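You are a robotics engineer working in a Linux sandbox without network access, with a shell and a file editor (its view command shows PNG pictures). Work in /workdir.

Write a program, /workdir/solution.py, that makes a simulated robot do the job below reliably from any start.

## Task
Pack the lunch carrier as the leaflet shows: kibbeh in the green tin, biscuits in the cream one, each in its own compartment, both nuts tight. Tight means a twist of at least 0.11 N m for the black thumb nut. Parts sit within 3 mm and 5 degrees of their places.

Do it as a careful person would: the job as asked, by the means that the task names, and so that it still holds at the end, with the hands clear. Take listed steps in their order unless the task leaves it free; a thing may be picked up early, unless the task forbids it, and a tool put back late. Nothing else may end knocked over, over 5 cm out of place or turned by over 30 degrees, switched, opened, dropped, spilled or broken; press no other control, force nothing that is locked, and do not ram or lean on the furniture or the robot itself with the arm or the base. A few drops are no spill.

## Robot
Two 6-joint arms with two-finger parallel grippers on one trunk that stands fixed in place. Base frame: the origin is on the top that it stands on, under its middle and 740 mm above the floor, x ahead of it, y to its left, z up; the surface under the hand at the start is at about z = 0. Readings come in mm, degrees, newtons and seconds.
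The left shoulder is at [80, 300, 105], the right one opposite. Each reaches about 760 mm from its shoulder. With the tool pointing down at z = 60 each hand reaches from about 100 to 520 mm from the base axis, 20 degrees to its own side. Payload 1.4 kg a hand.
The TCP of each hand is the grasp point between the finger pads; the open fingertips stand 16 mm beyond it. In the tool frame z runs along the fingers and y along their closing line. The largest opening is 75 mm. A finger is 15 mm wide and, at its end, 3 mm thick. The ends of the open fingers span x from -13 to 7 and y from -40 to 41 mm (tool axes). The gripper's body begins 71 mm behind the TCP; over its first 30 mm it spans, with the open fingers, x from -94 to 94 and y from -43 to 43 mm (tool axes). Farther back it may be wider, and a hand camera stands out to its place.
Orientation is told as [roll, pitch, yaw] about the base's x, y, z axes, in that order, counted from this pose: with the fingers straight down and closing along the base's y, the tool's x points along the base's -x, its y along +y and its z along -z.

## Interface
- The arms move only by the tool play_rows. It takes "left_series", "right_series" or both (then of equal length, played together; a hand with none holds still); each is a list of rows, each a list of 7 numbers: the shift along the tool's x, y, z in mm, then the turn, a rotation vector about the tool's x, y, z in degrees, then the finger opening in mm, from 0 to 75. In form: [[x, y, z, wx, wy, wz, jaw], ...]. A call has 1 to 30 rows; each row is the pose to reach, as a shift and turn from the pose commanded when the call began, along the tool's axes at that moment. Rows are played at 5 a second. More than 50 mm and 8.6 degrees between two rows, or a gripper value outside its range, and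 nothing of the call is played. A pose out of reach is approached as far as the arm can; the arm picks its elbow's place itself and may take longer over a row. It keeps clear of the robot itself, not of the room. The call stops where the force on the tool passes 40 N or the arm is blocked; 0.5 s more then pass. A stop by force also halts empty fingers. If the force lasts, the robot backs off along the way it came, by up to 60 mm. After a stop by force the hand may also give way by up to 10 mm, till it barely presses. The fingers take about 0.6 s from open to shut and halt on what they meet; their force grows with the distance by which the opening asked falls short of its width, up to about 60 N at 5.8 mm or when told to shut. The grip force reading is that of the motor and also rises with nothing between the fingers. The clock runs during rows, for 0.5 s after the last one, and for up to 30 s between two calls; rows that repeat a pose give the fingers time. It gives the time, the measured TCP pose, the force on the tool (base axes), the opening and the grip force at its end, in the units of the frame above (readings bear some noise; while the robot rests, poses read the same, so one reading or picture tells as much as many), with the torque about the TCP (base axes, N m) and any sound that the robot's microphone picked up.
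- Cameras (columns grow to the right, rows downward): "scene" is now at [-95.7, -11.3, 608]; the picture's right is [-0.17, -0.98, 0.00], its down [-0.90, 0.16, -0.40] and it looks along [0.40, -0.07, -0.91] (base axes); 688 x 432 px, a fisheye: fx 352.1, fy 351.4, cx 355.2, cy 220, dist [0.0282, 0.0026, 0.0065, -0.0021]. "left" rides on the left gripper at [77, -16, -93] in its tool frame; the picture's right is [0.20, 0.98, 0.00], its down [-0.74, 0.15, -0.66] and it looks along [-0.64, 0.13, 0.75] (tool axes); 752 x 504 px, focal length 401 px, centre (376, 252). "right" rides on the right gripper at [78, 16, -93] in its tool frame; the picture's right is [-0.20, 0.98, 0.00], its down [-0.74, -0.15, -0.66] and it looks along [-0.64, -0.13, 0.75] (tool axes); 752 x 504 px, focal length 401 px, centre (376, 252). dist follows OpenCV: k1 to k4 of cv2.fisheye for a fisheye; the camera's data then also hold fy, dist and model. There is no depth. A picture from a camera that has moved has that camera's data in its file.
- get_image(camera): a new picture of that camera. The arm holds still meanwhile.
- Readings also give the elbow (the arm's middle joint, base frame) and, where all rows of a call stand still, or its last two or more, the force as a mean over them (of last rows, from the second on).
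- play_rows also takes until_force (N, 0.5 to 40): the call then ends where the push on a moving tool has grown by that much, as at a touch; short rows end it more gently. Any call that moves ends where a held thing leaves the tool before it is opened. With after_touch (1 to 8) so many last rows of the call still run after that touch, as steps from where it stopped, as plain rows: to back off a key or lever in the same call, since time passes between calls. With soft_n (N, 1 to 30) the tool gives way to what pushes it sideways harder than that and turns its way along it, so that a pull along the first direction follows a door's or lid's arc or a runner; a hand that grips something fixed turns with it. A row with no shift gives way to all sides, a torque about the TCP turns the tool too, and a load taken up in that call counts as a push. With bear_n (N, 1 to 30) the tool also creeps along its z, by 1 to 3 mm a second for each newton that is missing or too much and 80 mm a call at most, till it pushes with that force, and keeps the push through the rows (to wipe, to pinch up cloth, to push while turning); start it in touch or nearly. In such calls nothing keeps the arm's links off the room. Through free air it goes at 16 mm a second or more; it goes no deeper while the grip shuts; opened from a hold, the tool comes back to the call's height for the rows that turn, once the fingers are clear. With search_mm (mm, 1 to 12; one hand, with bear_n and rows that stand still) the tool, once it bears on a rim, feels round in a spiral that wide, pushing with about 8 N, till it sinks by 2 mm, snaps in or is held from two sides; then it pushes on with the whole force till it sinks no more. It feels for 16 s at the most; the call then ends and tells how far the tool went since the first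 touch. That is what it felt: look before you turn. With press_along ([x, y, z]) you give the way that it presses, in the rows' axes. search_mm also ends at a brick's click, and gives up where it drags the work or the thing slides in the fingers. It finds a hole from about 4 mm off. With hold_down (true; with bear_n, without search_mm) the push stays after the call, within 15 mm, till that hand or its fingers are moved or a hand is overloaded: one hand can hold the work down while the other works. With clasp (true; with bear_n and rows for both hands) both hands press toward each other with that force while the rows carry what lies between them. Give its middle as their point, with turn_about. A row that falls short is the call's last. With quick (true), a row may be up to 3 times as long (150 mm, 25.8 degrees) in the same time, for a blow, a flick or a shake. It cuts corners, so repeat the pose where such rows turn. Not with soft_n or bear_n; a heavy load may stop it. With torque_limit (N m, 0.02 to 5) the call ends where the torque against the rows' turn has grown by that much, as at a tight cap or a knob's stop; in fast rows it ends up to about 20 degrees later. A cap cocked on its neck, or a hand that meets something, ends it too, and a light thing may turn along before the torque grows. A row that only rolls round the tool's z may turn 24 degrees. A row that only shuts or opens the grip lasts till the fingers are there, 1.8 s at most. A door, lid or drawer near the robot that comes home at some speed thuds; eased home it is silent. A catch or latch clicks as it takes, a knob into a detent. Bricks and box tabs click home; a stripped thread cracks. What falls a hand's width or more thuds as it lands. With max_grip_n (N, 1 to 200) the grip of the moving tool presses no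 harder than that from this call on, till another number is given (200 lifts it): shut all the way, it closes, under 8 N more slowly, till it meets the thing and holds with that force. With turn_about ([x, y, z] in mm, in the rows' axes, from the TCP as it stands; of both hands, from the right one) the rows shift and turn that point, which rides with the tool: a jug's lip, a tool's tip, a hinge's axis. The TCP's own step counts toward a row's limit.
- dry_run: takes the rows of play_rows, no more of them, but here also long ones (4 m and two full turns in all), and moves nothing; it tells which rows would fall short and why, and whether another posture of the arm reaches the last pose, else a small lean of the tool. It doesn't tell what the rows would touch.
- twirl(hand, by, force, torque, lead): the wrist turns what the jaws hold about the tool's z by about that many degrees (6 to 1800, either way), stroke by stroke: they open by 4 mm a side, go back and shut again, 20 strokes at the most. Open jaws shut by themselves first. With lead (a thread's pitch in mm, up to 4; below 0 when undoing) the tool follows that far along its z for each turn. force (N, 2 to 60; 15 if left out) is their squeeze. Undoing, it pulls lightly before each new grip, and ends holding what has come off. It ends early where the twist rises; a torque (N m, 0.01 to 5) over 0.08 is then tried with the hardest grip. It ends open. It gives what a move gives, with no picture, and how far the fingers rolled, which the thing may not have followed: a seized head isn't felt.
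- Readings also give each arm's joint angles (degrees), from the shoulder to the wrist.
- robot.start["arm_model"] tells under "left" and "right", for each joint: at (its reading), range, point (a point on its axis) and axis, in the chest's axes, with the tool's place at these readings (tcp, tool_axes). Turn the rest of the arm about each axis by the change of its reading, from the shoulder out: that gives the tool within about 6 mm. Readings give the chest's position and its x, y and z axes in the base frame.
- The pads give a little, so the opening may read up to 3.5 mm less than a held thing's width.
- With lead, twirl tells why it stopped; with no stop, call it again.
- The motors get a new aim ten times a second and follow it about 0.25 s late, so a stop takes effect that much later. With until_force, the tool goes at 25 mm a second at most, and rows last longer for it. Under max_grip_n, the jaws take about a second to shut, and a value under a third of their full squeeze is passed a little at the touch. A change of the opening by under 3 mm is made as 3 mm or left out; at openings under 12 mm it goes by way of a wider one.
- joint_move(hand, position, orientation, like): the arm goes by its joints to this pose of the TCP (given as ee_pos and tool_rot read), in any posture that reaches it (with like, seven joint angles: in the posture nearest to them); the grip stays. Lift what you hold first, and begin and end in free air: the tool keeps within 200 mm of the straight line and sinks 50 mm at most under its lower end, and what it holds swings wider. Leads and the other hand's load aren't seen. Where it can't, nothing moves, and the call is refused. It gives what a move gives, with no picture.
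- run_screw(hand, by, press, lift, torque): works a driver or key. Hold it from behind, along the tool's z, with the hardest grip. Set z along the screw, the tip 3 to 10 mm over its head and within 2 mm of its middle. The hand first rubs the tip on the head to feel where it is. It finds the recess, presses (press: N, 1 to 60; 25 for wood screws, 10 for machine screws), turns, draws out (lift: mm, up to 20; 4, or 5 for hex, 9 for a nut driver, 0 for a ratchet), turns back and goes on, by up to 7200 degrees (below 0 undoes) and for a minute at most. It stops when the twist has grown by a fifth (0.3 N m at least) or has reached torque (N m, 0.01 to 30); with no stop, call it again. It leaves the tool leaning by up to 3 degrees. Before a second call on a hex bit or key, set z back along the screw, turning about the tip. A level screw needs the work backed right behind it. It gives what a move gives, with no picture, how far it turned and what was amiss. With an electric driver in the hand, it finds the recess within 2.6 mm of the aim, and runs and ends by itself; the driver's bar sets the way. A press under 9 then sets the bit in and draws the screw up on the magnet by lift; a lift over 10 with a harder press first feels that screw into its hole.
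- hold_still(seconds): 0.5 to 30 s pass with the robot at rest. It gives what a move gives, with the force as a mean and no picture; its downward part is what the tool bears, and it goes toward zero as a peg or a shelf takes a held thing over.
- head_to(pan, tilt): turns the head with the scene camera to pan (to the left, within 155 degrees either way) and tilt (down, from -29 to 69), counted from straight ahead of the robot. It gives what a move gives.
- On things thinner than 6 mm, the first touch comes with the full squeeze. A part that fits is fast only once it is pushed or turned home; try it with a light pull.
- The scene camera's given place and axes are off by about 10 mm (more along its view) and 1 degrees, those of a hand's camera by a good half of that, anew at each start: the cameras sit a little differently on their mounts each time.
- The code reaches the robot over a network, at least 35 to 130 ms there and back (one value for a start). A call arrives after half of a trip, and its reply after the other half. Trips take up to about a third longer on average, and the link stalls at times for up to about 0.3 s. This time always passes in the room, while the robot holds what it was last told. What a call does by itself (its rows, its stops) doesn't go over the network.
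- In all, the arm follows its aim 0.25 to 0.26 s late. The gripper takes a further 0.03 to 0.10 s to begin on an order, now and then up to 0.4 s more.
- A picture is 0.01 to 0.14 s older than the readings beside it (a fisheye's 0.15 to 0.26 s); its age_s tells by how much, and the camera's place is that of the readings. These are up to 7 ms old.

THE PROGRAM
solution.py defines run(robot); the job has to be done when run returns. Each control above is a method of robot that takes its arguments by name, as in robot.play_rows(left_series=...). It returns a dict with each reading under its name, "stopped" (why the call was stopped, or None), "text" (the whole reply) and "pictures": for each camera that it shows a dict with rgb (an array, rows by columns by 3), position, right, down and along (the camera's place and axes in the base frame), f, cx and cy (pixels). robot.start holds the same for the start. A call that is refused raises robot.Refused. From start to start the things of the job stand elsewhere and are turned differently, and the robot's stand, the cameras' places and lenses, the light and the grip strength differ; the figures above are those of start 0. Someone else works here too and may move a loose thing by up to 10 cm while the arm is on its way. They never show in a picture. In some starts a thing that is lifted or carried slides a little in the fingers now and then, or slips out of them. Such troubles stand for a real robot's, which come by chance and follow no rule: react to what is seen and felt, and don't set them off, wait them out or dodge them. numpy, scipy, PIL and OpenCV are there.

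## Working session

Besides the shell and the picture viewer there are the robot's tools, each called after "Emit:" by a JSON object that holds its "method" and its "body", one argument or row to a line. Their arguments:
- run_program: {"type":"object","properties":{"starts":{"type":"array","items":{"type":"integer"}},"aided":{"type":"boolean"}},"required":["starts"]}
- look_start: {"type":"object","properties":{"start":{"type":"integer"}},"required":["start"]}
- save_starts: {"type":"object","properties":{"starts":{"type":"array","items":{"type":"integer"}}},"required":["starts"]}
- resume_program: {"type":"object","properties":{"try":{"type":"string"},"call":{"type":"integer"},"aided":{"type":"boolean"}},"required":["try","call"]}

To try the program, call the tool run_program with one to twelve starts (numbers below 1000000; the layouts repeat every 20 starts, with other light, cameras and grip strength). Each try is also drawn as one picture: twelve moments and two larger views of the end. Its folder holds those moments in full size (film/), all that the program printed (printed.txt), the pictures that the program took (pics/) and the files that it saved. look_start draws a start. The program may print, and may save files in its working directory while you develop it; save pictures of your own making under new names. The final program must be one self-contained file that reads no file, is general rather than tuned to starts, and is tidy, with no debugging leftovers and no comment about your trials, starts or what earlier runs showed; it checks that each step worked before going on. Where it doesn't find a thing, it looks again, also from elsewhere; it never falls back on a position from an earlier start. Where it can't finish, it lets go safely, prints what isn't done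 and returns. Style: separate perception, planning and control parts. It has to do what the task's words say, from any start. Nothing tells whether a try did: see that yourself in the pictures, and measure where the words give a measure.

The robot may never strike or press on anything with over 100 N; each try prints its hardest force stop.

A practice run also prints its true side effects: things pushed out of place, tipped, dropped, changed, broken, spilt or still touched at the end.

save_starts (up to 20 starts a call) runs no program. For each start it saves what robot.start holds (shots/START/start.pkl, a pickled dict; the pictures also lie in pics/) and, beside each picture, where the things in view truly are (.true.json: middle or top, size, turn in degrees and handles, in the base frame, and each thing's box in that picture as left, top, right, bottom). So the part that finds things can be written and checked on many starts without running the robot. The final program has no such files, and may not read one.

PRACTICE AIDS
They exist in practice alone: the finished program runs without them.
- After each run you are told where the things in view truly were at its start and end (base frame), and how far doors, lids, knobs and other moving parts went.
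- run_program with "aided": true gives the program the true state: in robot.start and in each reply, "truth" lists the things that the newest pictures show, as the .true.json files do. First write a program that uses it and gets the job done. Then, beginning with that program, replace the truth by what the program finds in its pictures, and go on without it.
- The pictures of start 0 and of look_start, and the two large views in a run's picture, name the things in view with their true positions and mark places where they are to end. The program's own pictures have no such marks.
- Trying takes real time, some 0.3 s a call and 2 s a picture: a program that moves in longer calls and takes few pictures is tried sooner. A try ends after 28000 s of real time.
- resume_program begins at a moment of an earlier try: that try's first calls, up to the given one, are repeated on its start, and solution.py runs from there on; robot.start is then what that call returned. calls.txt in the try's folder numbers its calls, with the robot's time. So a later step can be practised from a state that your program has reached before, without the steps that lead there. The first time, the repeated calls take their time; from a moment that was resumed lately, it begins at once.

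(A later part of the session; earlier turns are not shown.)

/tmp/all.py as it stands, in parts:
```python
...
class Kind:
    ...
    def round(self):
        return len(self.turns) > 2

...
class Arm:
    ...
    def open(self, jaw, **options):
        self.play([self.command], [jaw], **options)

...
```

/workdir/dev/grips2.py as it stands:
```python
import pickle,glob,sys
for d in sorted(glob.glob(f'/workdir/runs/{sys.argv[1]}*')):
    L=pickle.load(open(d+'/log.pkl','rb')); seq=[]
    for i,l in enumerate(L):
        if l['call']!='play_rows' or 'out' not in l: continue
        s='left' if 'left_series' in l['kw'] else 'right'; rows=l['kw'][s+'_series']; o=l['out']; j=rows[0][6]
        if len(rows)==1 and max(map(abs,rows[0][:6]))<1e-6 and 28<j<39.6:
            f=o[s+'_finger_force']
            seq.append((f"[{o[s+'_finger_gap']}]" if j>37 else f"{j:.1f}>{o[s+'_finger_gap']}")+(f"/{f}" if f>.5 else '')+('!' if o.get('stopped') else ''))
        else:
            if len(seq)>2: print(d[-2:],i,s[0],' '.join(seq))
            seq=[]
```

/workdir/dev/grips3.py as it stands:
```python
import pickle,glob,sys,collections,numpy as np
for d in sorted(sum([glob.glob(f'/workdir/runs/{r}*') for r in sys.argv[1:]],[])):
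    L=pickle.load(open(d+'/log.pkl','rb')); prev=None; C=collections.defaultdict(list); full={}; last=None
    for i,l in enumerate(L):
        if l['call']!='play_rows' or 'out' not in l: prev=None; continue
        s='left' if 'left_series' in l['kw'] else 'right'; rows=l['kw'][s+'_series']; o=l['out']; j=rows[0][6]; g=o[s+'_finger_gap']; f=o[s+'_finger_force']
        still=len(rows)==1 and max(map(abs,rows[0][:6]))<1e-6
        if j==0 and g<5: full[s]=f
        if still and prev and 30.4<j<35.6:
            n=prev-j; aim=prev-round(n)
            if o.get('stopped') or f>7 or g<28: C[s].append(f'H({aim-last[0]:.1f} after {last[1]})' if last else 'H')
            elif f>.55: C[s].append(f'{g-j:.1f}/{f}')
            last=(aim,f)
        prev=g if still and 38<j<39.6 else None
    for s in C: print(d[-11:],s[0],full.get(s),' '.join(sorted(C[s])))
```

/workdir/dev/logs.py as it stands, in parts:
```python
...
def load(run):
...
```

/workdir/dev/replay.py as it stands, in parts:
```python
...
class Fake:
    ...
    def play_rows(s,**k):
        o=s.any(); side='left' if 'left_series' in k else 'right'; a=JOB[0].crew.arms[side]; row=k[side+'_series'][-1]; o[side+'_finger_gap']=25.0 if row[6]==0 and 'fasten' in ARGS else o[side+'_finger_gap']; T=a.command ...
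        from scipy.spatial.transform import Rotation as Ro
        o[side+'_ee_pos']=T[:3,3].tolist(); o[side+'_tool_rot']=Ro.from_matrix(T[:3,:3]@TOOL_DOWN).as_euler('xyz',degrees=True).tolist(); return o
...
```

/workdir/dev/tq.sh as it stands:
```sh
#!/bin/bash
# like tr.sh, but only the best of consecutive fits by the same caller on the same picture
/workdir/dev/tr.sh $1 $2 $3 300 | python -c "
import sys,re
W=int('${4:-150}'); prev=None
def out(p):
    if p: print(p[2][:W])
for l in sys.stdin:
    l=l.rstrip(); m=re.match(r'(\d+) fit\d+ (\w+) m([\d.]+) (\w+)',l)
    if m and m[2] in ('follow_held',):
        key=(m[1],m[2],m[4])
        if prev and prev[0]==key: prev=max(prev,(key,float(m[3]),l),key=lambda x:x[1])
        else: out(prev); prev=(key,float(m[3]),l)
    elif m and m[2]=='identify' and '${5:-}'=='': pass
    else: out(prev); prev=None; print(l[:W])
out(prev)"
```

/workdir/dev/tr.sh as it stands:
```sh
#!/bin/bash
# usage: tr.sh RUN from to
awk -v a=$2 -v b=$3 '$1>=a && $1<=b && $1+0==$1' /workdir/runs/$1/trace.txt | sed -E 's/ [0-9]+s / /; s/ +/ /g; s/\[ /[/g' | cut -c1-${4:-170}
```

```bash
cd /workdir
grep -h END runs/037_*/trace.txt | tr '\n' ';'; echo; python - <<'EOF'
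import pickle,glob,collections,numpy as np
np.set_printoptions(suppress=True,precision=2,linewidth=200)
A=[]
for d in sorted(glob.glob('/workdir/runs/037_*')):
    try: o=np.array(pickle.load(open(d+'/trial.pkl','rb')))
    except Exception as e: print(d[-2:],'none'); continue
    A.append(o); print(d[-2:],len(o),'aim',np.median(o[:,1]).round(1),'F',np.percentile(o[:,4],[5,25,50,75,95,100]),'H',{k:(int(((o[:,2]==k)&(o[:,4]>6)).sum()),int((o[:,2]==k).sum())) for k in (0.1,0.2,0.3,0.38)})
A=np.concatenate(A)
for k in (0.1,0.2,0.3,0.38):
    s=A[A[:,2]==k]; print(k,len(s),'contact>1.4',(s[:,4]>1.4).sum(),'H',(s[:,4]>6).sum(), 'hist',np.histogram(s[:,4],[0,.5,1.4,2,2.5,3,3.5,4,5,6,8,10,30])[0])
EOF
python dev/grips2.py 037_start51 | cut -c1-260; python dev/grips3.py 037 | cut -c1-200 | head -0
```

```text
1627 2275s END real 4935s cpu 403s;1659 2465s END real 5959s cpu 667s;1887 2659s END real 6599s cpu 721s;1600 2240s END real 4885s cpu 428s;1178 1539s END real 3855s cpu 536s;1530 2030s END real 4231s cpu 395s;807 1759s END real 4280s cpu 988s;1621 2433s END real 6461s cpu 991s;1371 2333s END real 5670s cpu 1005s;1763 2406s END real 5597s cpu 697s;1682 2831s END real 6107s cpu 1184s;1754 2526s END real 5214s cpu 500s;
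41 150 aim 24.4 F [ 0.6   1.    3.75  4.38  5.   13.3 ] H {0.1: (0, 40), 0.2: (0, 35), 0.3: (0, 32), 0.38: (1, 43)}
43 150 aim 24.9 F [ 0.6   1.1   3.25  4.1   4.8  50.2 ] H {0.1: (0, 39), 0.2: (0, 43), 0.3: (0, 31), 0.38: (3, 37)}
44 149 aim 24.5 F [ 0.54  1.1   3.4   3.9   5.   11.2 ] H {0.1: (0, 42), 0.2: (0, 35), 0.3: (0, 26), 0.38: (1, 46)}
45 150 aim 24.2 F [ 0.35  1.1   4.1   4.7   5.6  52.5 ] H {0.1: (2, 35), 0.2: (1, 44), 0.3: (0, 39), 0.38: (0, 32)}
47 140 aim 24.3 F [ 0.69  1.2   3.85  4.6  52.21 53.3 ] H {0.1: (8, 25), 0.2: (3, 38), 0.3: (0, 39), 0.38: (0, 38)}
50 none
51 none
52 147 aim 24.5 F [ 0.23  1.1   4.2   4.95 14.2  56.7 ] H {0.1: (12, 39), 0.2: (1, 24), 0.3: (0, 45), 0.38: (6, 39)}
56 150 aim 25.5 F [1.   1.4  2.15 4.5  4.85 5.3 ] H {0.1: (0, 36), 0.2: (0, 35), 0.3: (0, 41), 0.38: (0, 38)}
57 145 aim 24.6 F [ 0.32  1.2   3.8   4.7   5.88 54.5 ] H {0.1: (1, 39), 0.2: (0, 48), 0.3: (0, 30), 0.38: (3, 28)}
58 150 aim 14.7 F [ 0.    1.2   3.75 40.   40.45 41.  ] H {0.1: (13, 38), 0.2: (21, 41), 0.3: (13, 41), 0.38: (13, 30)}
59 148 aim 24.7 F [ 0.8   1.2   3.15  3.82  4.77 47.4 ] H {0.1: (2, 36), 0.2: (0, 30), 0.3: (0, 40), 0.38: (0, 42)}
0.1 369 contact>1.4 216 H 38 hist [ 22 114  43   6   2  10  34  76  23   9   0   3]
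0.2 373 contact>1.4 246 H 26 hist [ 15 101  41   5   1   8  32 118  24   3   0   1]
0.3 364 contact>1.4 234 H 13 hist [ 22  95  46   2   5   6  30 123  22   0   0   0]
0.38 373 contact>1.4 243 H 27 hist [ 30  87  48   3   3   9  34 102  29   1   0  12]
51 437 r [38.9] 35.2>34.8 [38.9] 34.2>34.0 [38.9] 33.2>33.3/2.2
51 495 r [39.2] 35.5>35.5 [39.2] 34.5>34.4 [39.2] 33.5>33.7 [39.6] 32.9>32.9/3.5
51 552 r [38.9] 35.2>35.1 [38.9] 34.2>34.0 [38.9] 33.2>32.9 [38.9] 32.2>32.6/2.2
51 625 r [39.2] 35.5>35.1 [39.2] 34.5>34.4 [39.2] 33.5>33.3 [39.2] 32.5>31.8 [38.9] 32.2>31.8 [38.9] 31.2>31.1
```

```bash
cd /workdir; dev/tq.sh 037_start51 565 640 150 | head -40; python - <<'EOF'
import pickle
L=pickle.load(open('/workdir/runs/037_start51/log.pkl','rb'))
for i in range(600,627):
    l=L[i]; o=l.get('out',{}); tr=o.get('truth'); 
    rows=l['kw'].get('right_series')
    print(i,l['call'],o.get('time_s'),o.get('right_ee_pos'),o.get('right_force'),rows and round(rows[-1][6],1),o.get('right_finger_gap'),o.get('right_finger_force'),o.get('stopped'),o.get('heard'), [k for k in o if 'sound' in k])
EOF
```

```text
566 descend left -1.4 err[-0.3 0.2 -1.4 0.1 0.4 -0.2]
568 fit448 follow_held m0.56 biscuit err[0.9 -1.5 0.7] t0.4/5
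568 fit449 measure m0.84 frame err[0.7 -2.1 1. ] y-0.6 t0.1/0 biscuit err[-0.4 -1.6 1.1] t0.2/0
572 descend left 0.9 err[0.2 0.1 0.9 0.1 -0.1 0.1]
574 fit450 follow_held m0.59 biscuit err[0.7 -1.2 0.5] t0.1/6
574 fit451 measure m0.83 frame err[0.7 -1.9 1. ] y-0.5 t0.2/0 biscuit err[-0.2 -1. 1.2] t0.1/0
591 descend left -0.8 err[-0.2 -0.5 -0.8 -0.1 0.3 -0.2]
591 insert True [0.3 0.3 45.6]
595 fit452 measure m0.83 frame err[0. -1.6 0.9] y-0.5 t0.1/0 biscuit err[-0.7 -1. 1. ] t0.4/0
595 accept True [0. 0. -2.7 1.8 1.2 0.1]
596 advance biscuit
596 choose right lean20 cost3.2 at[167.2 -288.2 16.5]
599 fit453 examine m0.57 biscuit err[-1.2 -2.1 -2.8] t0.6/0
599 choose right lean20 cost2.7 at[167.8 -285.1 18.2]
602 fit473 examine m0.57 biscuit err[-0.9 -1.5 -1.6] t0.4/0
612 descend left -0.6 err[-0.4 0.3 -0.6 -0.2 -0.3 0.1]
620 !! {'heard': 'crash'}
624 grip jaw31.2 gap31.1 f0.0
625 TROUBLE advance Trouble('the fingers missed the biscuit')
625 recover Trouble('the fingers missed the biscuit')
628 take_stock lid err[-0.1 -1.9 0.3] t0.8/0; handle err[-0.8 -1.2 1.2] y0.1 t0.6/0; biscuit err[-59.9 -171.5 -45.6] t0.0/0; nut err[363.1 -254.2 -4.6
628 advance biscuit
628 choose right lean20 cost3.4 at[168.1 -284.5 19.4]
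631 fit478 examine m0.30 biscuit err[-59.6 -171. -46.7] t0.4/0
631 TROUBLE advance Trouble('the biscuit is not where it was')
631 recover Trouble('the biscuit is not where it was')
633 take_stock lid err[-0.1 -1.9 0.3] t0.8/0; handle err[-0.8 -1.2 1.2] y0.1 t0.6/0; nut err[363.1 -254.2 -4.6] t0.2/0; nut err[-1.5 -0.5 2.4] t0.4/0;
633 advance biscuit
633 search biscuit
637 advance biscuit
637 choose right lean24 cost4.6 at[420.1 -239.7 17.7]
600 play_rows 880.5 [171.9, -281.6, 60.2] [-0.2, -1.0, 0.7] 46.0 46.2 0.0 None None []
601 hold_still 881.5 [171.8, -281.7, 60.2] [0.8, -0.9, 0.6] None 46.2 0.0 None None []
602 get_image None None None None None None None None []
603 play_rows 882.5 [171.4, -281.4, 57.4] [-0.3, -0.2, 0.7] 46.0 46.2 0.0 None None []
604 play_rows 883.3 [171.1, -281.2, 54.4] [-1.1, -0.5, 0.8] 46.0 46.2 0.1 None None []
605 play_rows 884.0 [171.5, -281.5, 51.4] [0.2, 0.5, 0.9] 46.0 46.2 0.1 None None []
606 play_rows 885.0 [171.1, -280.4, 48.1] [-1.6, -1.0, -0.2] 46.0 46.2 0.0 None None []
607 play_rows 885.8 [171.4, -280.3, 45.3] [-2.5, 0.4, -0.8] 46.0 46.2 0.1 None None []
608 play_rows 886.5 [171.2, -280.6, 42.5] [0.3, 0.5, 0.5] 46.0 46.2 0.1 None None []
609 play_rows 887.4 [171.3, -280.8, 39.0] [2.0, 0.2, -0.1] 46.0 46.2 0.0 None None []
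610 play_rows 888.2 [172.3, -280.9, 36.3] [-0.2, -0.4, 0.7] 46.0 46.2 0.1 None None []
611 play_rows 888.9 [170.9, -280.7, 33.7] [-0.1, -0.4, 1.4] 46.0 46.2 0.0 None None []
612 play_rows 889.7 [170.9, -280.6, 30.6] [-2.7, 0.1, -0.4] 46.0 46.2 0.0 None None []
613 play_rows 890.6 [171.4, -280.8, 30.3] [-0.2, 0.4, 0.3] 39.0 39.2 0.0 None None []
614 play_rows 891.4 [171.4, -280.8, 30.3] [-0.2, -0.2, -0.1] 35.5 35.1 0.1 None None []
615 play_rows 892.7 [171.4, -280.9, 30.3] [-0.2, 1.0, 0.6] 39.0 39.2 0.0 None None []
616 play_rows 893.6 [171.4, -280.9, 30.3] [0.0, 0.0, 0.2] 34.5 34.4 0.1 None None []
617 play_rows 894.4 [171.4, -280.9, 30.3] [-0.4, -0.4, 0.0] 39.0 39.2 0.0 None None []
618 play_rows 895.4 [171.4, -280.9, 30.3] [0.8, 0.1, -0.5] 33.5 33.3 0.3 None None []
619 play_rows 896.3 [171.4, -281.0, 30.3] [0.0, -0.2, 0.7] 39.0 39.2 0.0 None None []
620 play_rows 897.6 [170.6, -280.1, 30.9] [0.8, -0.7, -0.3] 32.5 31.8 0.1 None crash []
621 play_rows 898.4 [170.4, -280.5, 30.5] [-0.4, -0.2, 0.2] 39.0 38.9 0.0 None None []
622 play_rows 899.3 [171.4, -280.8, 30.6] [-0.7, 0.3, 0.8] 32.2 31.8 0.0 None None []
623 play_rows 900.1 [171.4, -280.8, 30.6] [0.1, 0.1, 0.9] 39.0 38.9 0.1 None None []
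624 play_rows 901.1 [171.4, -280.8, 30.6] [0.4, -0.2, 0.1] 31.2 31.1 0.0 None None []
625 play_rows 902.0 [171.4, -280.8, 30.6] [-0.2, 0.7, -0.2] 46.0 45.9 0.0 None None []
626 play_rows 903.4 [172.1, -280.8, 60.8] [-0.2, 0.4, -1.1] 46.0 45.9 0.0 None None []
```

```bash
cd /workdir; python - <<'EOF'
import pickle,glob,collections,numpy as np
np.set_printoptions(suppress=True,precision=2,linewidth=200)
for s in (41,43,44,45,47,52,56,57,59):
    o=np.array(pickle.load(open(f'runs/037_start{s}/trial.pkl','rb')))
    q=np.unique(o[:,0].round(1)); 
    H=o[o[:,4]>6]; N=o[(o[:,4]<=6)&(o[:,4]>1.4)]
    res=(N[:,3]-N[:,1]-N[:,2]); 
    print(s,'open',q[:9],'| firm res pct',np.percentile(res,[0,50,90,100]),'res>=.5:',(res>=.495).sum(),'of',len(res))
    print('   H',' '.join(f'{a:.1f}+{b}>{g}/{f:.0f}' for _,a,b,g,f in H[:12]))
o=np.array(pickle.load(open(f'runs/037_start52/trial.pkl','rb')))
print(' '.join(f'[{g0}]{a:.1f}+{b}>{g}/{f}' for g0,a,b,g,f in o[20:70]))
EOF
grep -h "halt" runs/037_*/trace.txt | cut -d' ' -f3- | cut -c1-90 | sort | uniq -c; python - <<'EOF'
import pickle
for s in (52,47):
    L=pickle.load(open(f'/workdir/runs/037_start{s}/log.pkl','rb')); n=0
    for i,l in enumerate(L[:420]):
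        o=l.get('out',{})
        for side in ('left','right'):
            rows=l['kw'].get(side+'_series')
            if rows and len(rows)==1 and 20<rows[0][6]<27 and i>2:
                dt=o['time_s']-L[i-1]['out']['time_s']
                if o[side+'_finger_force']>6 or o.get('stopped') or n%12==0: print(f"{rows[0][6]:.2f}>{o[side+'_finger_gap']}/{o[side+'_finger_force']} {dt:.1f}s{'!' if o.get('stopped') else ''}",end='; ')
                n+=1
    print()
EOF
```

```text
41 open [31.  31.4 31.7 32.  32.3 32.7 33.7 34.6] | firm res pct [-0.28  0.5   0.8   1.  ] res>=.5: 51 of 89
   H 24.4+0.38>24.8/13
43 open [31.1 31.4 31.6 31.9 32.2 32.5 32.8 33.  33.9] | firm res pct [-0.2  0.4  0.7  0.9] res>=.5: 39 of 89
   H 24.8+0.38>24.9/50 24.9+0.38>24.9/11 24.5+0.38>24.9/12
44 open [30.9 31.1 31.3 31.5 31.6 32.  32.1 32.3 32.5] | firm res pct [-0.18  0.5   0.71  1.  ] res>=.5: 49 of 85
   H 24.5+0.38>24.7/11
45 open [30.8 31.2 31.6 32.  32.4 33.1 33.9 35.1] | firm res pct [-0.3  0.6  0.8  0.9] res>=.5: 70 of 86
   H 24.2+0.1>24.2/52 24.2+0.1>24.2/52 24.0+0.2>25.0/6
47 open [31.  31.2 31.3 31.9 32.1 32.2 33.  34.  34.9] | firm res pct [-0.08  0.56  0.7   0.8 ] res>=.5: 56 of 76
   H 24.2+0.1>24.3/53 24.2+0.1>24.1/53 24.2+0.1>24.6/21 24.3+0.1>24.8/21 24.2+0.1>24.1/53 24.2+0.2>24.1/52 24.2+0.1>24.1/53 24.2+0.2>24.3/53 24.0+0.1>24.9/7 24.2+0.2>24.3/53 24.2+0.1>24.1/52
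52 open [30.9 31.1 31.3 31.5 31.6 32.  32.1 32.3 32.5] | firm res pct [-0.18  0.4   0.6   0.6 ] res>=.5: 26 of 78
   H 24.6+0.1>24.5/56 24.5+0.1>24.5/55 24.0+0.1>24.1/57 24.3+0.38>24.7/14 24.3+0.38>24.7/14 24.3+0.38>24.7/14 24.3+0.38>24.7/14 24.3+0.38>24.7/14 24.3+0.38>24.7/14 24.1+0.1>24.1/55 24.1+0.1>24.1/55 23.9+0.1>24.8/6
56 open [32.  32.5 33.  33.8 34.8] | firm res pct [0.12 0.2  0.4  0.4 ] res>=.5: 0 of 111
   H 
57 open [30.8 31.2 31.6 32.  32.4 33.5 35.5] | firm res pct [-0.38  0.6   0.7   1.1 ] res>=.5: 58 of 86
   H 24.4+0.38>24.2/54 24.2+0.1>25.0/6 24.4+0.38>24.6/14 24.2+0.38>24.2/54
59 open [31.5 31.7 31.9 32.3 32.5 33.  34.  35.1] | firm res pct [-0.28  0.5   0.6   0.8 ] res>=.5: 46 of 91
   H 24.7+0.1>24.6/47 24.7+0.1>24.6/47
[32.1]25.1+0.38>25.3/0.5 [31.3]24.3+0.3>25.0/4.5 [32.0]25.0+0.1>25.2/1.1 [32.1]25.1+0.38>25.3/0.8 [31.3]24.3+0.2>25.0/4.0 [32.0]25.0+0.1>25.2/1.1 [31.1]25.1+0.38>25.2/0.3 [31.3]24.3+0.1>24.8/4.4 [32.0]25.0+0.38>25.2/1.2 [31.1]24.1+0.38>24.8/5.0 [32.0]24.0+0.38>24.8/5.1 [32.0]24.0+0.38>24.8/5.7 [32.0]24.0+0.2>24.8/5.7 [32.0]24.0+0.2>24.8/5.5 [32.0]24.0+0.3>24.8/5.8 [32.0]24.0+0.3>24.8/5.8 [32.0]24.0+0.3>24.8/5.9 [32.0]24.0+0.1>24.1/56.7 [31.1]24.1+0.3>24.8/4.9 [32.0]25.0+0.3>25.2/0.8 [31.1]24.1+0.3>24.8/4.8 [32.0]25.0+0.2>25.2/1.5 [31.3]24.3+0.2>24.8/4.6 [32.0]25.0+0.1>25.2/1.0 [31.3]24.3+0.3>24.8/4.6 [32.0]25.0+0.1>25.2/1.1 [32.1]25.1+0.38>25.2/0.0 [31.3]24.3+0.2>25.0/4.6 [32.0]25.0+0.3>25.2/0.9 [31.3]24.3+0.2>25.0/4.3 [32.0]25.0+0.1>25.2/1.1 [31.3]24.3+0.1>25.0/4.6 [32.0]25.0+0.38>25.2/1.3 [31.3]24.3+0.3>25.0/4.5 [32.0]25.0+0.38>25.2/0.2 [31.1]24.1+0.2>24.8/4.8 [30.9]24.9+0.3>25.2/1.7 [31.3]24.3+0.3>24.8/4.6 [32.0]25.0+0.1>25.2/1.1 [31.3]24.3+0.38>24.7/14.0 [31.6]24.6+0.2>25.2/2.3 [32.1]24.1+0.3>24.8/5.5 [32.0]25.0+0.1>25.2/1.0 [31.3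]24.3+0.38>24.7/13.6 [31.6]24.6+0.3>25.2/2.9 [32.1]24.1+0.2>24.8/4.8 [32.0]25.0+0.38>25.2/1.8 [31.3]24.3+0.2>25.0/4.0 [32.0]25.0+0.38>25.2/1.1 [31.3]24.3+0.3>24.8/5.4
     21 halt stopped in row 1 (right hand): the held thing left the tool; the commanded pose is no
26.30>26.0/0.1 1.0s; 24.70>24.5/55.6 0.9s; 24.88>24.5/54.1 1.3s!; 25.60>25.5/1.3 1.1s; 24.60>24.5/55.2 0.8s; 25.10>25.2/1.1 0.9s; 24.20>24.1/54.7 1.4s!; 24.30>24.8/5.9 1.1s; 24.10>24.1/56.7 1.5s; 25.30>25.2/0.9 1.1s; 24.68>24.7/14.0 1.2s; 24.80>25.2/2.3 0.8s; 24.68>24.7/13.6 1.3s; 25.20>25.2/0.8 1.0s; 24.68>24.7/13.8 1.2s; 24.68>24.7/14.2 1.2s; 24.68>24.7/13.9 1.3s; 24.68>24.7/14.2 1.2s; 24.20>24.1/55.1 0.9s; 24.20>24.1/54.8 1.0s; 24.00>24.8/6.3 2.0s; 24.00>24.8/7.2 1.8s; 24.00>24.8/6.9 1.6s; 24.00>24.8/7.1 1.8s; 24.00>24.8/7.1 1.8s; 24.00>24.8/7.0 1.8s; 24.10>24.7/22.2 0.8s; 24.98>25.2/2.5 0.8s; 25.38>25.2/1.3 1.0s; 24.20>24.7/21.6 0.9s; 24.20>24.1/55.2 1.4s!; 24.30>24.8/4.7 1.0s; 25.30>25.2/1.4 1.1s; 
26.10>25.9/0.1 0.8s; 25.10>25.2/1.1 1.1s; 24.30>24.3/52.8 1.2s; 24.30>24.1/53.2 1.0s; 25.28>25.2/0.9 1.0s; 24.30>24.6/20.9 0.8s; 24.50>25.1/4.2 1.0s; 25.20>25.3/1.1 0.8s; 24.40>24.8/20.8 0.8s; 24.40>25.1/4.2 1.0s; 24.30>24.1/52.5 1.4s!; 24.30>24.1/52.6 0.8s; 25.10>25.2/1.7 0.8s; 24.40>24.1/52.2 0.8s; 24.40>24.1/52.2 1.2s!; 25.10>25.2/1.0 0.8s; 24.30>24.1/53.0 1.5s!; 24.30>24.1/52.4 1.2s!; 25.10>25.2/1.3 1.0s; 24.30>24.1/52.5 1.4s!; 24.30>24.1/53.3 1.3s!; 24.30>24.1/53.3 1.2s; 24.30>24.1/52.6 1.5s!; 25.28>25.2/1.5 1.0s; 24.30>24.1/53.0 1.4s!; 24.40>24.3/52.9 0.8s; 25.20>25.2/1.4 1.0s; 24.10>24.9/6.9 1.5s; 24.58>25.1/4.6 0.8s; 24.40>24.3/53.2 0.8s; 24.40>24.1/52.7 1.3s!; 24.30>24.1/52.5 1.0s; 24.30>24.1/52.6 1.5s!; 
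```

```bash
cd /workdir
python - <<'EOF'
import pickle
for s in (52,47):
    L=pickle.load(open(f'/workdir/runs/037_start{s}/log.pkl','rb'))
    for i,l in enumerate(L[:200]):
        for side in ('left','right'):
            rows=l['kw'].get(side+'_series')
            if rows and len(rows)==1 and abs(rows[0][6]-35)<1e-6: print(s,i,side,l['out']['time_s']); break
        else: continue
        break
EOF
sed -n 44,50p runs/037_start47/calls.txt | cut -c1-150
cat > exp/g5.py <<'EOF'
import pickle, numpy as np
def run(R):
    side = min(('left', 'right'), key=lambda s: R.start[s + '_ee_pos'][2]); rng = np.random.default_rng(1); out = []
    def row(jaw, d=(0,)*6, **kw):
        o = R.play_rows(**{side + '_series': [[*d, float(jaw)]]}, **kw); return o[side + '_finger_gap'], o[side + '_finger_force'], o['time_s'], bool(o['stopped'])
    V = {'plain': ((0,)*6, {}), 'z.2': ((0, 0, .2, 0, 0, 0), {}), 'roll.6': ((0, 0, 0, 0, 0, .6), {}), 'z1.2': ((0, 0, -1.2, 0, 0, 0), {}), 'max5': ((0,)*6, dict(max_grip_n=5))}
    for k in range(200):
        name = list(V)[k % 5]; d, kw = V[name]
        a = row(31.5 + rng.uniform(-.5, .5), max_grip_n=200); aim = a[0] - round(a[0] - 24.45); off = rng.choice([-.35, -.15, 0.05])
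        b = row(aim + off, d, **kw); c = row(aim + off, [-x for x in d] if any(d) else (0, 0, 0, 0, 0, .3 * (-1) ** k))
        out.append((name, a, aim, off, b, c))
    pickle.dump(out, open('trial.pkl', 'wb'))
    for n in V:
        s = [x for x in out if x[0] == n]; print(n, len(s), 'H close', sum(x[4][1] > 8 for x in s), 'H after', sum(x[5][1] > 8 for x in s), 'F', np.percentile([x[5][1] for x in s], [0, 50, 100]), 'dt', np.percentile([x[4][2] - x[1][2] for x in s], [0, 50, 100]).round(1))
EOF
cp exp/g5.py solution.py
```

```text
52 71 right 148.2
47 72 right 140.4
44 85.5 s hold_still
45 85.5 s get_image
46 88.2 s play_rows
47 89.3 s hold_still
48 89.4 s get_image
49 94.5 s play_rows
50 95.6 s hold_still
```

Emit:
{"method": "resume_program", "body": {
  "try": "037_start47",
  "call": 72,
  "aided": true
}}

```text
start 47: the program ran to its end; ended at 790 s after 600 calls; force stops 0; side effects: lunch nut is still touched; picture: runs/038_start47/film.png
truly, at the start (base frame, mm): lunch carrier frame middle [251.0, -147.0, 56.0], turned -89.0 degrees; enamel tin middle [245.0, 150.0, 28.0], turned 161.0 degrees; enamel tin middle [426.0, 100.0, 28.0], turned -90.0 degrees; kibbeh ball middle [214.0, -300.0, 21.0], turned -106.0 degrees; maamoul biscuit middle [237.0, -373.0, 21.0], turned -90.0 degrees; kibbeh ball middle [391.0, -405.0, 21.0], turned 71.0 degrees; maamoul biscuit middle [357.0, -485.0, 21.0], turned -90.0 degrees; kibbeh ball middle [408.0, -140.0, 13.0], turned 74.0 degrees; maamoul biscuit middle [369.0, -284.0, 21.0], turned -18.0 degrees; kibbeh ball middle [427.0, -224.0, 13.0], turned -95.0 degrees; maamoul biscuit middle [480.0, -354.0, 21.0], turned -162.0 degrees; carrier lid middle [461.0, -507.0, 22.0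], turned 82.0 degrees; carrying handle middle [315.0, -483.0, 35.0], turned -90.0 degrees; black thumb nut middle [227.0, -439.0, 18.0], turned -74.0 degrees; black thumb nut middle [156.0, -355.0, 10.0], turned 174.0 degrees; yellow t-shirt middle [310.0, 367.0, 36.0], its own corners (two of the hem, then the upper outer ends) [[241.0, 373.0, 1.0], [304.0, 362.0, 1.0], [367.0, 306.0, 12.0], [251.0, 423.0, 4.0]], the middle of its top edge [396.0, 364.0, 2.0], 17% lying open
truly, at the end (base frame, mm): lunch carrier frame middle [251.0, -147.0, 56.0], turned -89.0 degrees; enamel tin middle [245.0, 150.0, 28.0], turned 161.0 degrees; enamel tin middle [426.0, 100.0, 28.0], turned -90.0 degrees; kibbeh ball middle [214.0, -300.0, 21.0], turned -106.0 degrees; maamoul biscuit middle [237.0, -373.0, 21.0], turned -90.0 degrees; kibbeh ball middle [391.0, -405.0, 21.0], turned 71.0 degrees; maamoul biscuit middle [357.0, -485.0, 21.0], turned -91.0 degrees; kibbeh ball middle [408.0, -140.0, 13.0], turned 74.0 degrees; maamoul biscuit middle [369.0, -284.0, 21.0], turned -18.0 degrees; kibbeh ball middle [427.0, -224.0, 13.0], turned -95.0 degrees; maamoul biscuit middle [480.0, -354.0, 21.0], turned -162.0 degrees; carrier lid middle [461.0, -507.0, 22.0], turned 82.0 degrees; carrying handle middle [315.0, -483.0, 35.0], turned -90.0 degrees; black thumb nut middle [229.0, -443.0, 18.0], turned -74.0 degrees; black thumb nut middle [156.0, -355.0, 10.0], turned 174.0 degrees; pastry board middle [345.0, -428.0, 4.0], turned -90.0 degrees
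plain 40 H close 28 H after 25 F [ 0.9 11.7 55.4] dt [0.8 1.2 5.7]
z.2 40 H close 28 H after 28 F [ 1.2  11.75 53.5 ] dt [0.8 1.6 5.6]
roll.6 40 H close 28 H after 26 F [ 1.5  11.35 54.8 ] dt [0.7 1.3 1.6]
z1.2 40 H close 26 H after 25 F [ 0.8  11.55 53.4 ] dt [0.8 1.3 1.4]
max5 40 H close 9 H after 6 F [ 0.1  5.6 53.6] dt [0.8 1.  2. ]
```

```bash
cd /workdir; python - <<'EOF'
import pickle,numpy as np,collections
o=pickle.load(open('runs/038_start47/trial.pkl','rb'))
print('max5:',' '.join(f"[{a[0]}]{aim:.1f}{off:+}>{b[0]}/{b[1]:.0f}{'!'*b[3]}({b[2]-a[2]:.1f})>{c[1]:.0f}" for n,a,aim,off,b,c in sorted(o,key=lambda x:x[2]+x[3]) if n=='max5'))
D=collections.defaultdict(list)
for n,a,aim,off,b,c in o:
    if n!='max5': D[round(aim,1),off].append(f"{b[0]}/{b[1]:.0f}")
for k in sorted(D): print(k,' '.join(D[k][:12]))
EOF
```

```text
max5: [31.0]24.0-0.35>25.1/6(1.0)>6 [32.2]24.2-0.35>25.1/6(2.0)>7 [32.2]24.2-0.35>24.9/7(1.9)>7 [31.0]24.0-0.15>25.1/5(1.0)>5 [32.2]24.2-0.35>25.1/7(1.9)>7 [32.2]24.2-0.35>25.1/6(1.9)>7 [31.0]24.0-0.15>24.8/22(1.0)>7 [31.2]24.2-0.15>25.1/4(1.0)>4 [31.0]24.0+0.05>25.1/5(1.2)>5 [31.0]24.0+0.05>25.1/5(1.1)>5 [31.2]24.2-0.15>25.1/5(1.0)>5 [31.0]24.0+0.05>25.1/5(1.0)>5 [31.0]24.0+0.05>25.1/5(0.9)>5 [31.0]24.0+0.05>24.8/22(1.0)>7 [31.2]24.2-0.15>25.1/5(1.0)>5 [31.0]24.0+0.05>25.1/5(1.0)>5 [31.2]24.2-0.15>25.1/4(1.0)>5 [31.2]24.2+0.05>24.8/14(1.0)>54 [31.2]24.2+0.05>25.1/4(1.0)>5 [31.2]24.2+0.05>25.1/5(1.0)>5 [31.2]24.2+0.05>25.1/5(1.0)>5 [31.2]24.2+0.05>25.1/6(2.0)>7 [32.2]24.2+0.05>24.8/9(1.1)>9 [32.2]24.2+0.05>24.8/14(1.0)>7 [31.3]24.3+0.05>25.1/4(1.0)>4 [31.3]24.3+0.05>25.1/4(1.0)>5 [30.8]24.8-0.35>24.9/7(1.0)>7 [31.6]24.6-0.15>25.6/0(1.0)>0 [31.9]24.9-0.35>24.4/54(1.0)>54 [31.9]24.9-0.35>24.8/49(1.0)>53 [30.8]24.8-0.15>25.1/1(0.8)>1 [30.8]24.8-0.15>24.9/7(0.8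)>6 [31.8]24.8-0.15>24.4/53(1.0)>52 [31.9]24.9-0.15>25.2/2(1.0)>2 [31.9]24.9-0.15>24.8/9(1.0)>9 [30.9]24.9-0.15>25.1/6(1.0)>7 [30.8]24.8+0.05>24.9/7(1.0)>6 [30.9]24.9+0.05>25.1/6(1.0)>6 [30.9]24.9+0.05>24.9/6(1.0)>6 [30.9]24.9+0.05>25.3/2(1.0)>2
(24.0, np.float64(-0.35)) 24.8/15 24.8/10 24.8/9 24.6/15 24.9/10 24.8/15 24.8/16 24.9/10 24.8/16
(24.0, np.float64(-0.15)) 24.8/11 24.8/11 24.8/12 24.8/12 24.8/12 24.8/11 24.8/12 24.8/11
(24.0, np.float64(0.05)) 24.9/7 24.8/22 24.6/22 24.8/22 24.8/22
(24.1, np.float64(-0.35)) 24.8/15 24.8/11 24.8/16
(24.1, np.float64(-0.15)) 24.8/21 24.8/6 24.8/11
(24.1, np.float64(0.05)) 24.1/53 24.1/54 24.1/56
(24.2, np.float64(-0.35)) 24.8/19 24.8/11 24.6/22 24.8/11 24.8/12 24.8/12 24.8/11 24.8/11 24.8/12 24.8/15 24.8/12 24.8/12
(24.2, np.float64(-0.15)) 24.9/7 24.9/7 24.1/53 24.1/54 24.1/54 24.8/8 24.6/21 24.9/7 24.9/7 24.9/6 24.9/7 24.9/6
(24.2, np.float64(0.05)) 24.1/53 24.1/54 24.1/53 24.1/53 24.1/54 24.1/53 24.1/53 24.1/53 24.1/53 24.1/53 24.1/53 24.3/53
(24.3, np.float64(-0.35)) 24.8/12 24.8/12 24.8/11 24.8/12
(24.3, np.float64(-0.15)) 24.1/53 25.1/6 24.8/21 25.1/6
(24.3, np.float64(0.05)) 24.8/20 24.3/53 24.3/53 24.3/53
(24.6, np.float64(-0.35)) 24.9/7 24.6/32 24.9/6 24.9/7
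(24.6, np.float64(-0.15)) 24.1/53 24.1/53 24.1/52 24.1/53 24.1/53
(24.6, np.float64(0.05)) 24.8/14 24.3/51 24.1/51 24.1/51 24.1/51
(24.8, np.float64(-0.35)) 24.1/53 24.1/53 24.1/53 24.3/53 24.1/52 24.3/53 24.1/53
(24.8, np.float64(-0.15)) 25.1/2 24.1/50 24.8/14 25.1/1 24.3/53 24.1/53 25.1/2 24.1/53 25.1/2 24.1/53
(24.8, np.float64(0.05)) 25.2/2 25.2/2 25.2/2 24.1/50 25.1/2
(24.9, np.float64(-0.35)) 24.4/53 24.1/54 24.1/52 24.1/53 24.3/53 24.1/53 24.4/53 24.3/53
(24.9, np.float64(-0.15)) 25.2/1 25.2/1 25.2/2 25.2/1 25.2/2 25.2/1 25.2/1 25.2/2 25.1/1 25.2/2 25.2/2 25.2/1
(24.9, np.float64(0.05)) 25.2/1 25.2/2 25.2/2 25.2/2 25.2/1 25.2/1 25.2/1 25.2/1 25.2/2 25.2/1 25.2/1
```

```bash
cd /workdir
cat > dev/vernier.py <<'EOF'
import pickle,glob,sys,numpy as np
np.set_printoptions(suppress=True,precision=2,linewidth=200)
for d in sorted(sum([glob.glob(f'/workdir/runs/{r}*') for r in sys.argv[1:]],[])):
    L=pickle.load(open(d+'/log.pkl','rb'))
    for s in ('left','right'):
        G=np.array([l['out'][s+'_finger_gap'] for l in L if s+'_finger_gap' in l.get('out',{})]); U=np.unique(G); U=U[(U>12)&(U<70)]
        if len(U)<14: continue
        qs=np.arange(.12,.55,.0001); sc=np.cos(2*np.pi*U[None]/qs[:,None]).mean(1); q=qs[sc.argmax()]
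        seqs=[];cur=[]
        for l in L:
            rows=l['kw'].get(s+'_series')
            if not rows or 'out' not in l: continue
            g,f=l['out'][s+'_finger_gap'],l['out'][s+'_finger_force']
            if f>.25 or not 33.8<g<60 or (cur and len(rows)>1 and abs(g-cur[-1])>.5):
                if len(set(np.round(cur)))>=4: seqs.append(cur)
                cur=[]
            if f<=.25 and 33.8<g<60: cur.append(g)
        sp=[np.ptp((np.array(c)-c[0]+.5)%1) for c in seqs]
        print(d[-7:],s[0],f'q {q:.3f} score {sc.max():.2f} spreads',np.array(sp))
EOF
python dev/vernier.py 037
```

```text
start41 l q 0.330 score 0.84 spreads [0.3 0.3]
start41 r q 0.330 score 0.85 spreads [0.2 0.1]
start43 l q 0.280 score 0.80 spreads []
start43 r q 0.280 score 0.84 spreads [0.1]
start44 l q 0.243 score 0.46 spreads [0.2 0.2]
start44 r q 0.243 score 0.54 spreads [0.2]
start45 l q 0.390 score 0.92 spreads [0.2 0.2]
start45 r q 0.390 score 0.91 spreads []
start47 r q 0.447 score 0.25 spreads [0.1 0.2]
start50 l q 0.290 score 0.79 spreads [0.1]
start50 r q 0.290 score 0.78 spreads [0.1]
start51 r q 0.370 score 0.87 spreads [0.2 0.3 0.2 0.3]
start52 l q 0.170 score 0.45 spreads [0.2 0.2]
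start52 r q 0.243 score 0.47 spreads [0.1]
start56 l q 0.260 score 0.85 spreads [0.1]
start56 r q 0.260 score 0.81 spreads [0.2 0.1]
start57 l q 0.390 score 0.92 spreads []
start57 r q 0.390 score 0.90 spreads [0.3 0.2]
start58 l q 0.200 score 1.00 spreads [0.2]
start58 r q 0.200 score 1.00 spreads [0.2]
start59 l q 0.210 score 0.75 spreads []
start59 r q 0.210 score 0.74 spreads [0.1 0.1]
```

```bash
cd /workdir; python - <<'EOF'
import numpy as np, itertools
qs=np.arange(.15,.42,.01); ph=np.arange(0,1,.02)
best=[]
for c in itertools.combinations(range(0,8),5):
    n=np.array(c); t=39+ph[:,None,None]+n; r=np.round(np.round(t/qs[None,:,None])*qs[None,:,None],1)-t
    e=(r.max(2)+r.min(2))/2; best.append((np.mean(np.abs(e)>.115).round(4),np.abs(e).max().round(2),e.std().round(3),c))
print(sorted(best)[:6]); 
t=39+ph[:,None]; r=np.round(np.round(t/qs)*qs,1)-t; print(np.mean(np.abs(r)>.115), r.std())
EOF
grep -n "advance handle" runs/037_start56/trace.txt | head -1; n=$(grep "advance handle" runs/037_start56/trace.txt | head -1 | cut -d' ' -f1); dev/tq.sh 037_start56 $n $((n+140)) 170 | head -70
```

```text
[(np.float64(0.0111), np.float64(0.16), np.float64(0.038), (0, 1, 2, 4, 7)), (np.float64(0.0111), np.float64(0.16), np.float64(0.039), (0, 3, 5, 6, 7)), (np.float64(0.0111), np.float64(0.16), np.float64(0.04), (0, 4, 5, 6, 7)), (np.float64(0.0119), np.float64(0.16), np.float64(0.039), (0, 2, 3, 4, 6)), (np.float64(0.0119), np.float64(0.16), np.float64(0.039), (0, 2, 5, 6, 7)), (np.float64(0.0119), np.float64(0.16), np.float64(0.04), (0, 1, 2, 3, 7))]
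0.22814814814814816 0.0882214447830906
327:1067 1455s advance handle
1067 fit424 measure m0.80 frame err[1.9 1.3 -0. ] y-0.7 t0.3/0 lid err[1.4 0. -0.6] t0.7/0
1067 accept True [0.1 0.4 -0.5 -0.7 0.2 -0.2]
1067 advance handle
1067 choose right lean12 cost3.4 at[265.6 -384. 33.8]
1070 fit425 examine m0.74 handle err[-0. -2.5 -1.6] y-0.5 t0.3/0
1070 fit426 examine m0.74 handle err[-0. -2.6 -1.7] y-0.5 t0.3/0
1070 fit427 examine m0.74 handle err[-0. -2.5 -1.6] y-0.5 t0.3/0
1070 fit428 examine m0.70 handle err[-0.7 -5.8 -4.7] y-0.1 t3.2/0
1070 fit429 examine m0.66 handle err[-0.4 -3.4 -4.6] y-0.8 t2.4/0
1070 choose right lean12 cost3.0 at[265. -385.5 33.4]
1073 fit432 examine m0.72 handle err[0.3 -2.4 -2.1] y-0.5 t0.2/0
1073 fit433 examine m0.75 handle err[0.1 -3.4 -3.2] y-0.4 t0.5/0
1073 fit434 examine m0.71 handle err[0.4 -1.9 -1.5] y-0.5 t0.3/0
1073 fit435 examine m0.64 handle err[-0.2 -5.3 -4.1] y-0.0 t3.4/0
1073 fit436 examine m0.67 handle err[-0.2 -1.8 -4.2] y-1.4 t3.9/0
1083 descend left 0.3 err[0.1 -0.2 0.3 -0. 0.2 0.2]
1084 grip jaw0 gap14.8 f60.0
1087 fit437 follow_held m0.81 handle err[1.4 -0.5 -1.1] y-0.7 t1.2/1
1087 seat [0. 0. 92.] heading-180
1091 fit438 follow_held m0.75 handle err[1. -1.1 0.5] y-0.4 t0.2/1
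1091 fit446 measure m0.79 frame err[-0.2 0.7 -0.5] y-0.2 t1.0/0 lid err[-0.4 0.3 -0.6] t0.8/0
1094 fit447 follow_held m0.75 handle err[0.8 -0.9 0.2] y-0.9 t0.6/1
1094 fit455 measure m0.87 frame err[0.1 0.4 -0.2] y-0.2 t0.9/0 lid err[-0.3 -0.1 -0.5] t0.7/0
1097 descend left 0.2 err[0.3 -1.1 0.2 0.1 -0.2 -0.1]
1099 fit456 follow_held m0.76 handle err[2. -1.9 0.7] y-1.6 t0.6/1
1099 fit457 measure m0.93 frame err[1. 0.1 -0.2] y-0.5 t1.0/0 lid err[0.5 -0.6 -0.5] t0.8/0
1108 descend left 0.9 err[0.2 0.3 0.9 0.1 0.1 -0.1]
1110 fit459 follow_held m0.73 handle err[2.3 -2.5 1.5] y-1.4 t3.7/3
1110 fit466 measure m0.90 frame err[1.3 0.2 -0.2] y-0.6 t1.0/0 lid err[0.8 -0.7 -0.6] t0.8/0
1110 insert False [3.2 -0.8 14.6]
1113 fit467 follow_held m0.74 handle err[0.9 -1.6 1.1] y-1.1 t3.8/4
1113 fit475 measure m0.90 frame err[0.3 0.9 -0.2] y-0.4 t0.9/0 lid err[-0.4 -0. -0.6] t0.7/0
1117 descend left -0.7 err[0.2 -0.3 -0.7 -0. -0.2 0.2]
1119 fit478 follow_held m0.73 handle err[1.9 -2. 2.2] y-1.2 t0.6/0
1119 fit484 measure m0.91 frame err[1. 0.6 0. ] y-0.1 t0.9/0 lid err[0.4 -0.4 -0.4] t0.9/0
1128 descend left 2.4 err[0.2 2.2 2.4 0.5 -0.2 0.1]
1130 fit490 follow_held m0.67 handle err[1.3 -1.1 -0.1] y-0.4 t4.4/5
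1130 fit493 measure m0.90 frame err[1. 0.7 -0.4] y-0.2 t0.8/0 lid err[0.2 -0.6 -1. ] t0.9/0
1130 insert False [-1.1 0.6 16.2]
1133 fit495 follow_held m0.72 handle err[1.5 -2.3 1.8] y-0.9 t6.0/6
1133 fit502 measure m0.91 frame err[1.4 0.7 -0.1] y-0.0 t0.8/0 lid err[0.5 -0.7 -0.7] t0.8/0
1133 TROUBLE seat Trouble('the handle has slid in the fingers')
1133 recover Trouble('the handle has slid in the fingers')
1136 fit503 follow_held m0.69 handle err[1.1 -2.4 2.3] y-0.9 t5.9/6
1136 advance handle
1136 seat [0. 0. 92.] heading-179
1139 fit512 follow_held m0.68 handle err[1.8 -1.9 -0.3] y-1.0 t0.3/1
1139 fit519 measure m0.79 frame err[0.9 0.2 -0.7] y-1.2 t0.9/0 lid err[0.7 -0.3 -0.9] t0.8/0
1142 fit522 follow_held m0.71 handle err[1. -1.3 1.4] y-0.7 t0.3/1
1142 fit528 measure m0.88 frame err[-0. 0.6 -0. ] y-1.2 t0.8/0 lid err[-0.4 0. -0.5] t0.8/0
1144 descend left 0.1 err[-0.4 -0.3 0.1 -0.1 -0.2 0.4]
1146 fit529 follow_held m0.73 handle err[0.9 -2.2 1.1] y-0.9 t0.5/0
1146 fit537 measure m0.90 frame err[0.8 0.3 0.1] y-1.3 t0.9/0 lid err[0.3 -0.3 -0.5] t0.9/0
1153 descend left 8.0 err[0.1 -0.2 8. 0.3 -0.1 -0.2]
1157 descend left 0.9 err[0.4 -1.3 0.9 -0.2 -0.1 -0.2]
1157 rub True err[0.4 -1.3 0.9 -0.2 -0.1 -0.2]
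1159 fit542 follow_held m0.69 handle err[0.7 -1.9 1. ] y-0.3 t2.3/2
1159 fit546 measure m0.89 frame err[0.7 1. 0. ] y-1.4 t0.9/0 lid err[0.2 0.2 -0.6] t0.9/0
1159 insert False [0.8 -0.5 13.1]
1162 fit547 follow_held m0.71 handle err[0.1 -1.5 0.4] y-0.9 t3.2/2
1162 fit555 measure m0.84 frame err[-0.1 1.1 0. ] y-1.3 t0.9/0 lid err[-0.6 0.4 -0.6] t0.9/0
1165 descend left 0.2 err[-1.1 -0.5 0.2 -0.4 0. -0.2]
1167 fit557 follow_held m0.75 handle err[0.1 -1.6 1.6] y-0.4 t0.9/0
1167 fit564 measure m0.91 frame err[0.5 1. 0.1] y-1.0 t0.8/0 lid err[-0.3 0.2 -0.6] t0.9/0
1171 descend left -0.4 err[0.8 -0.7 -0.4 0.1 0.1 -0.2]
1173 fit566 follow_held m0.74 handle err[1.6 -1.5 1. ] y-0.2 t1.1/0
1173 fit573 measure m0.90 frame err[1.1 0.9 0.2] y-1.1 t0.9/0 lid err[0.3 -0.1 -0.5] t1.0/0
1179 descend left 8.6 err[0.4 0.3 8.6 0.7 -0.1 -0. ]
1183 rub False err[4.8 4.7 7.9 1.1 -1.1 -0.3]
1183 insert False [0.1 -0.1 28. ]
```

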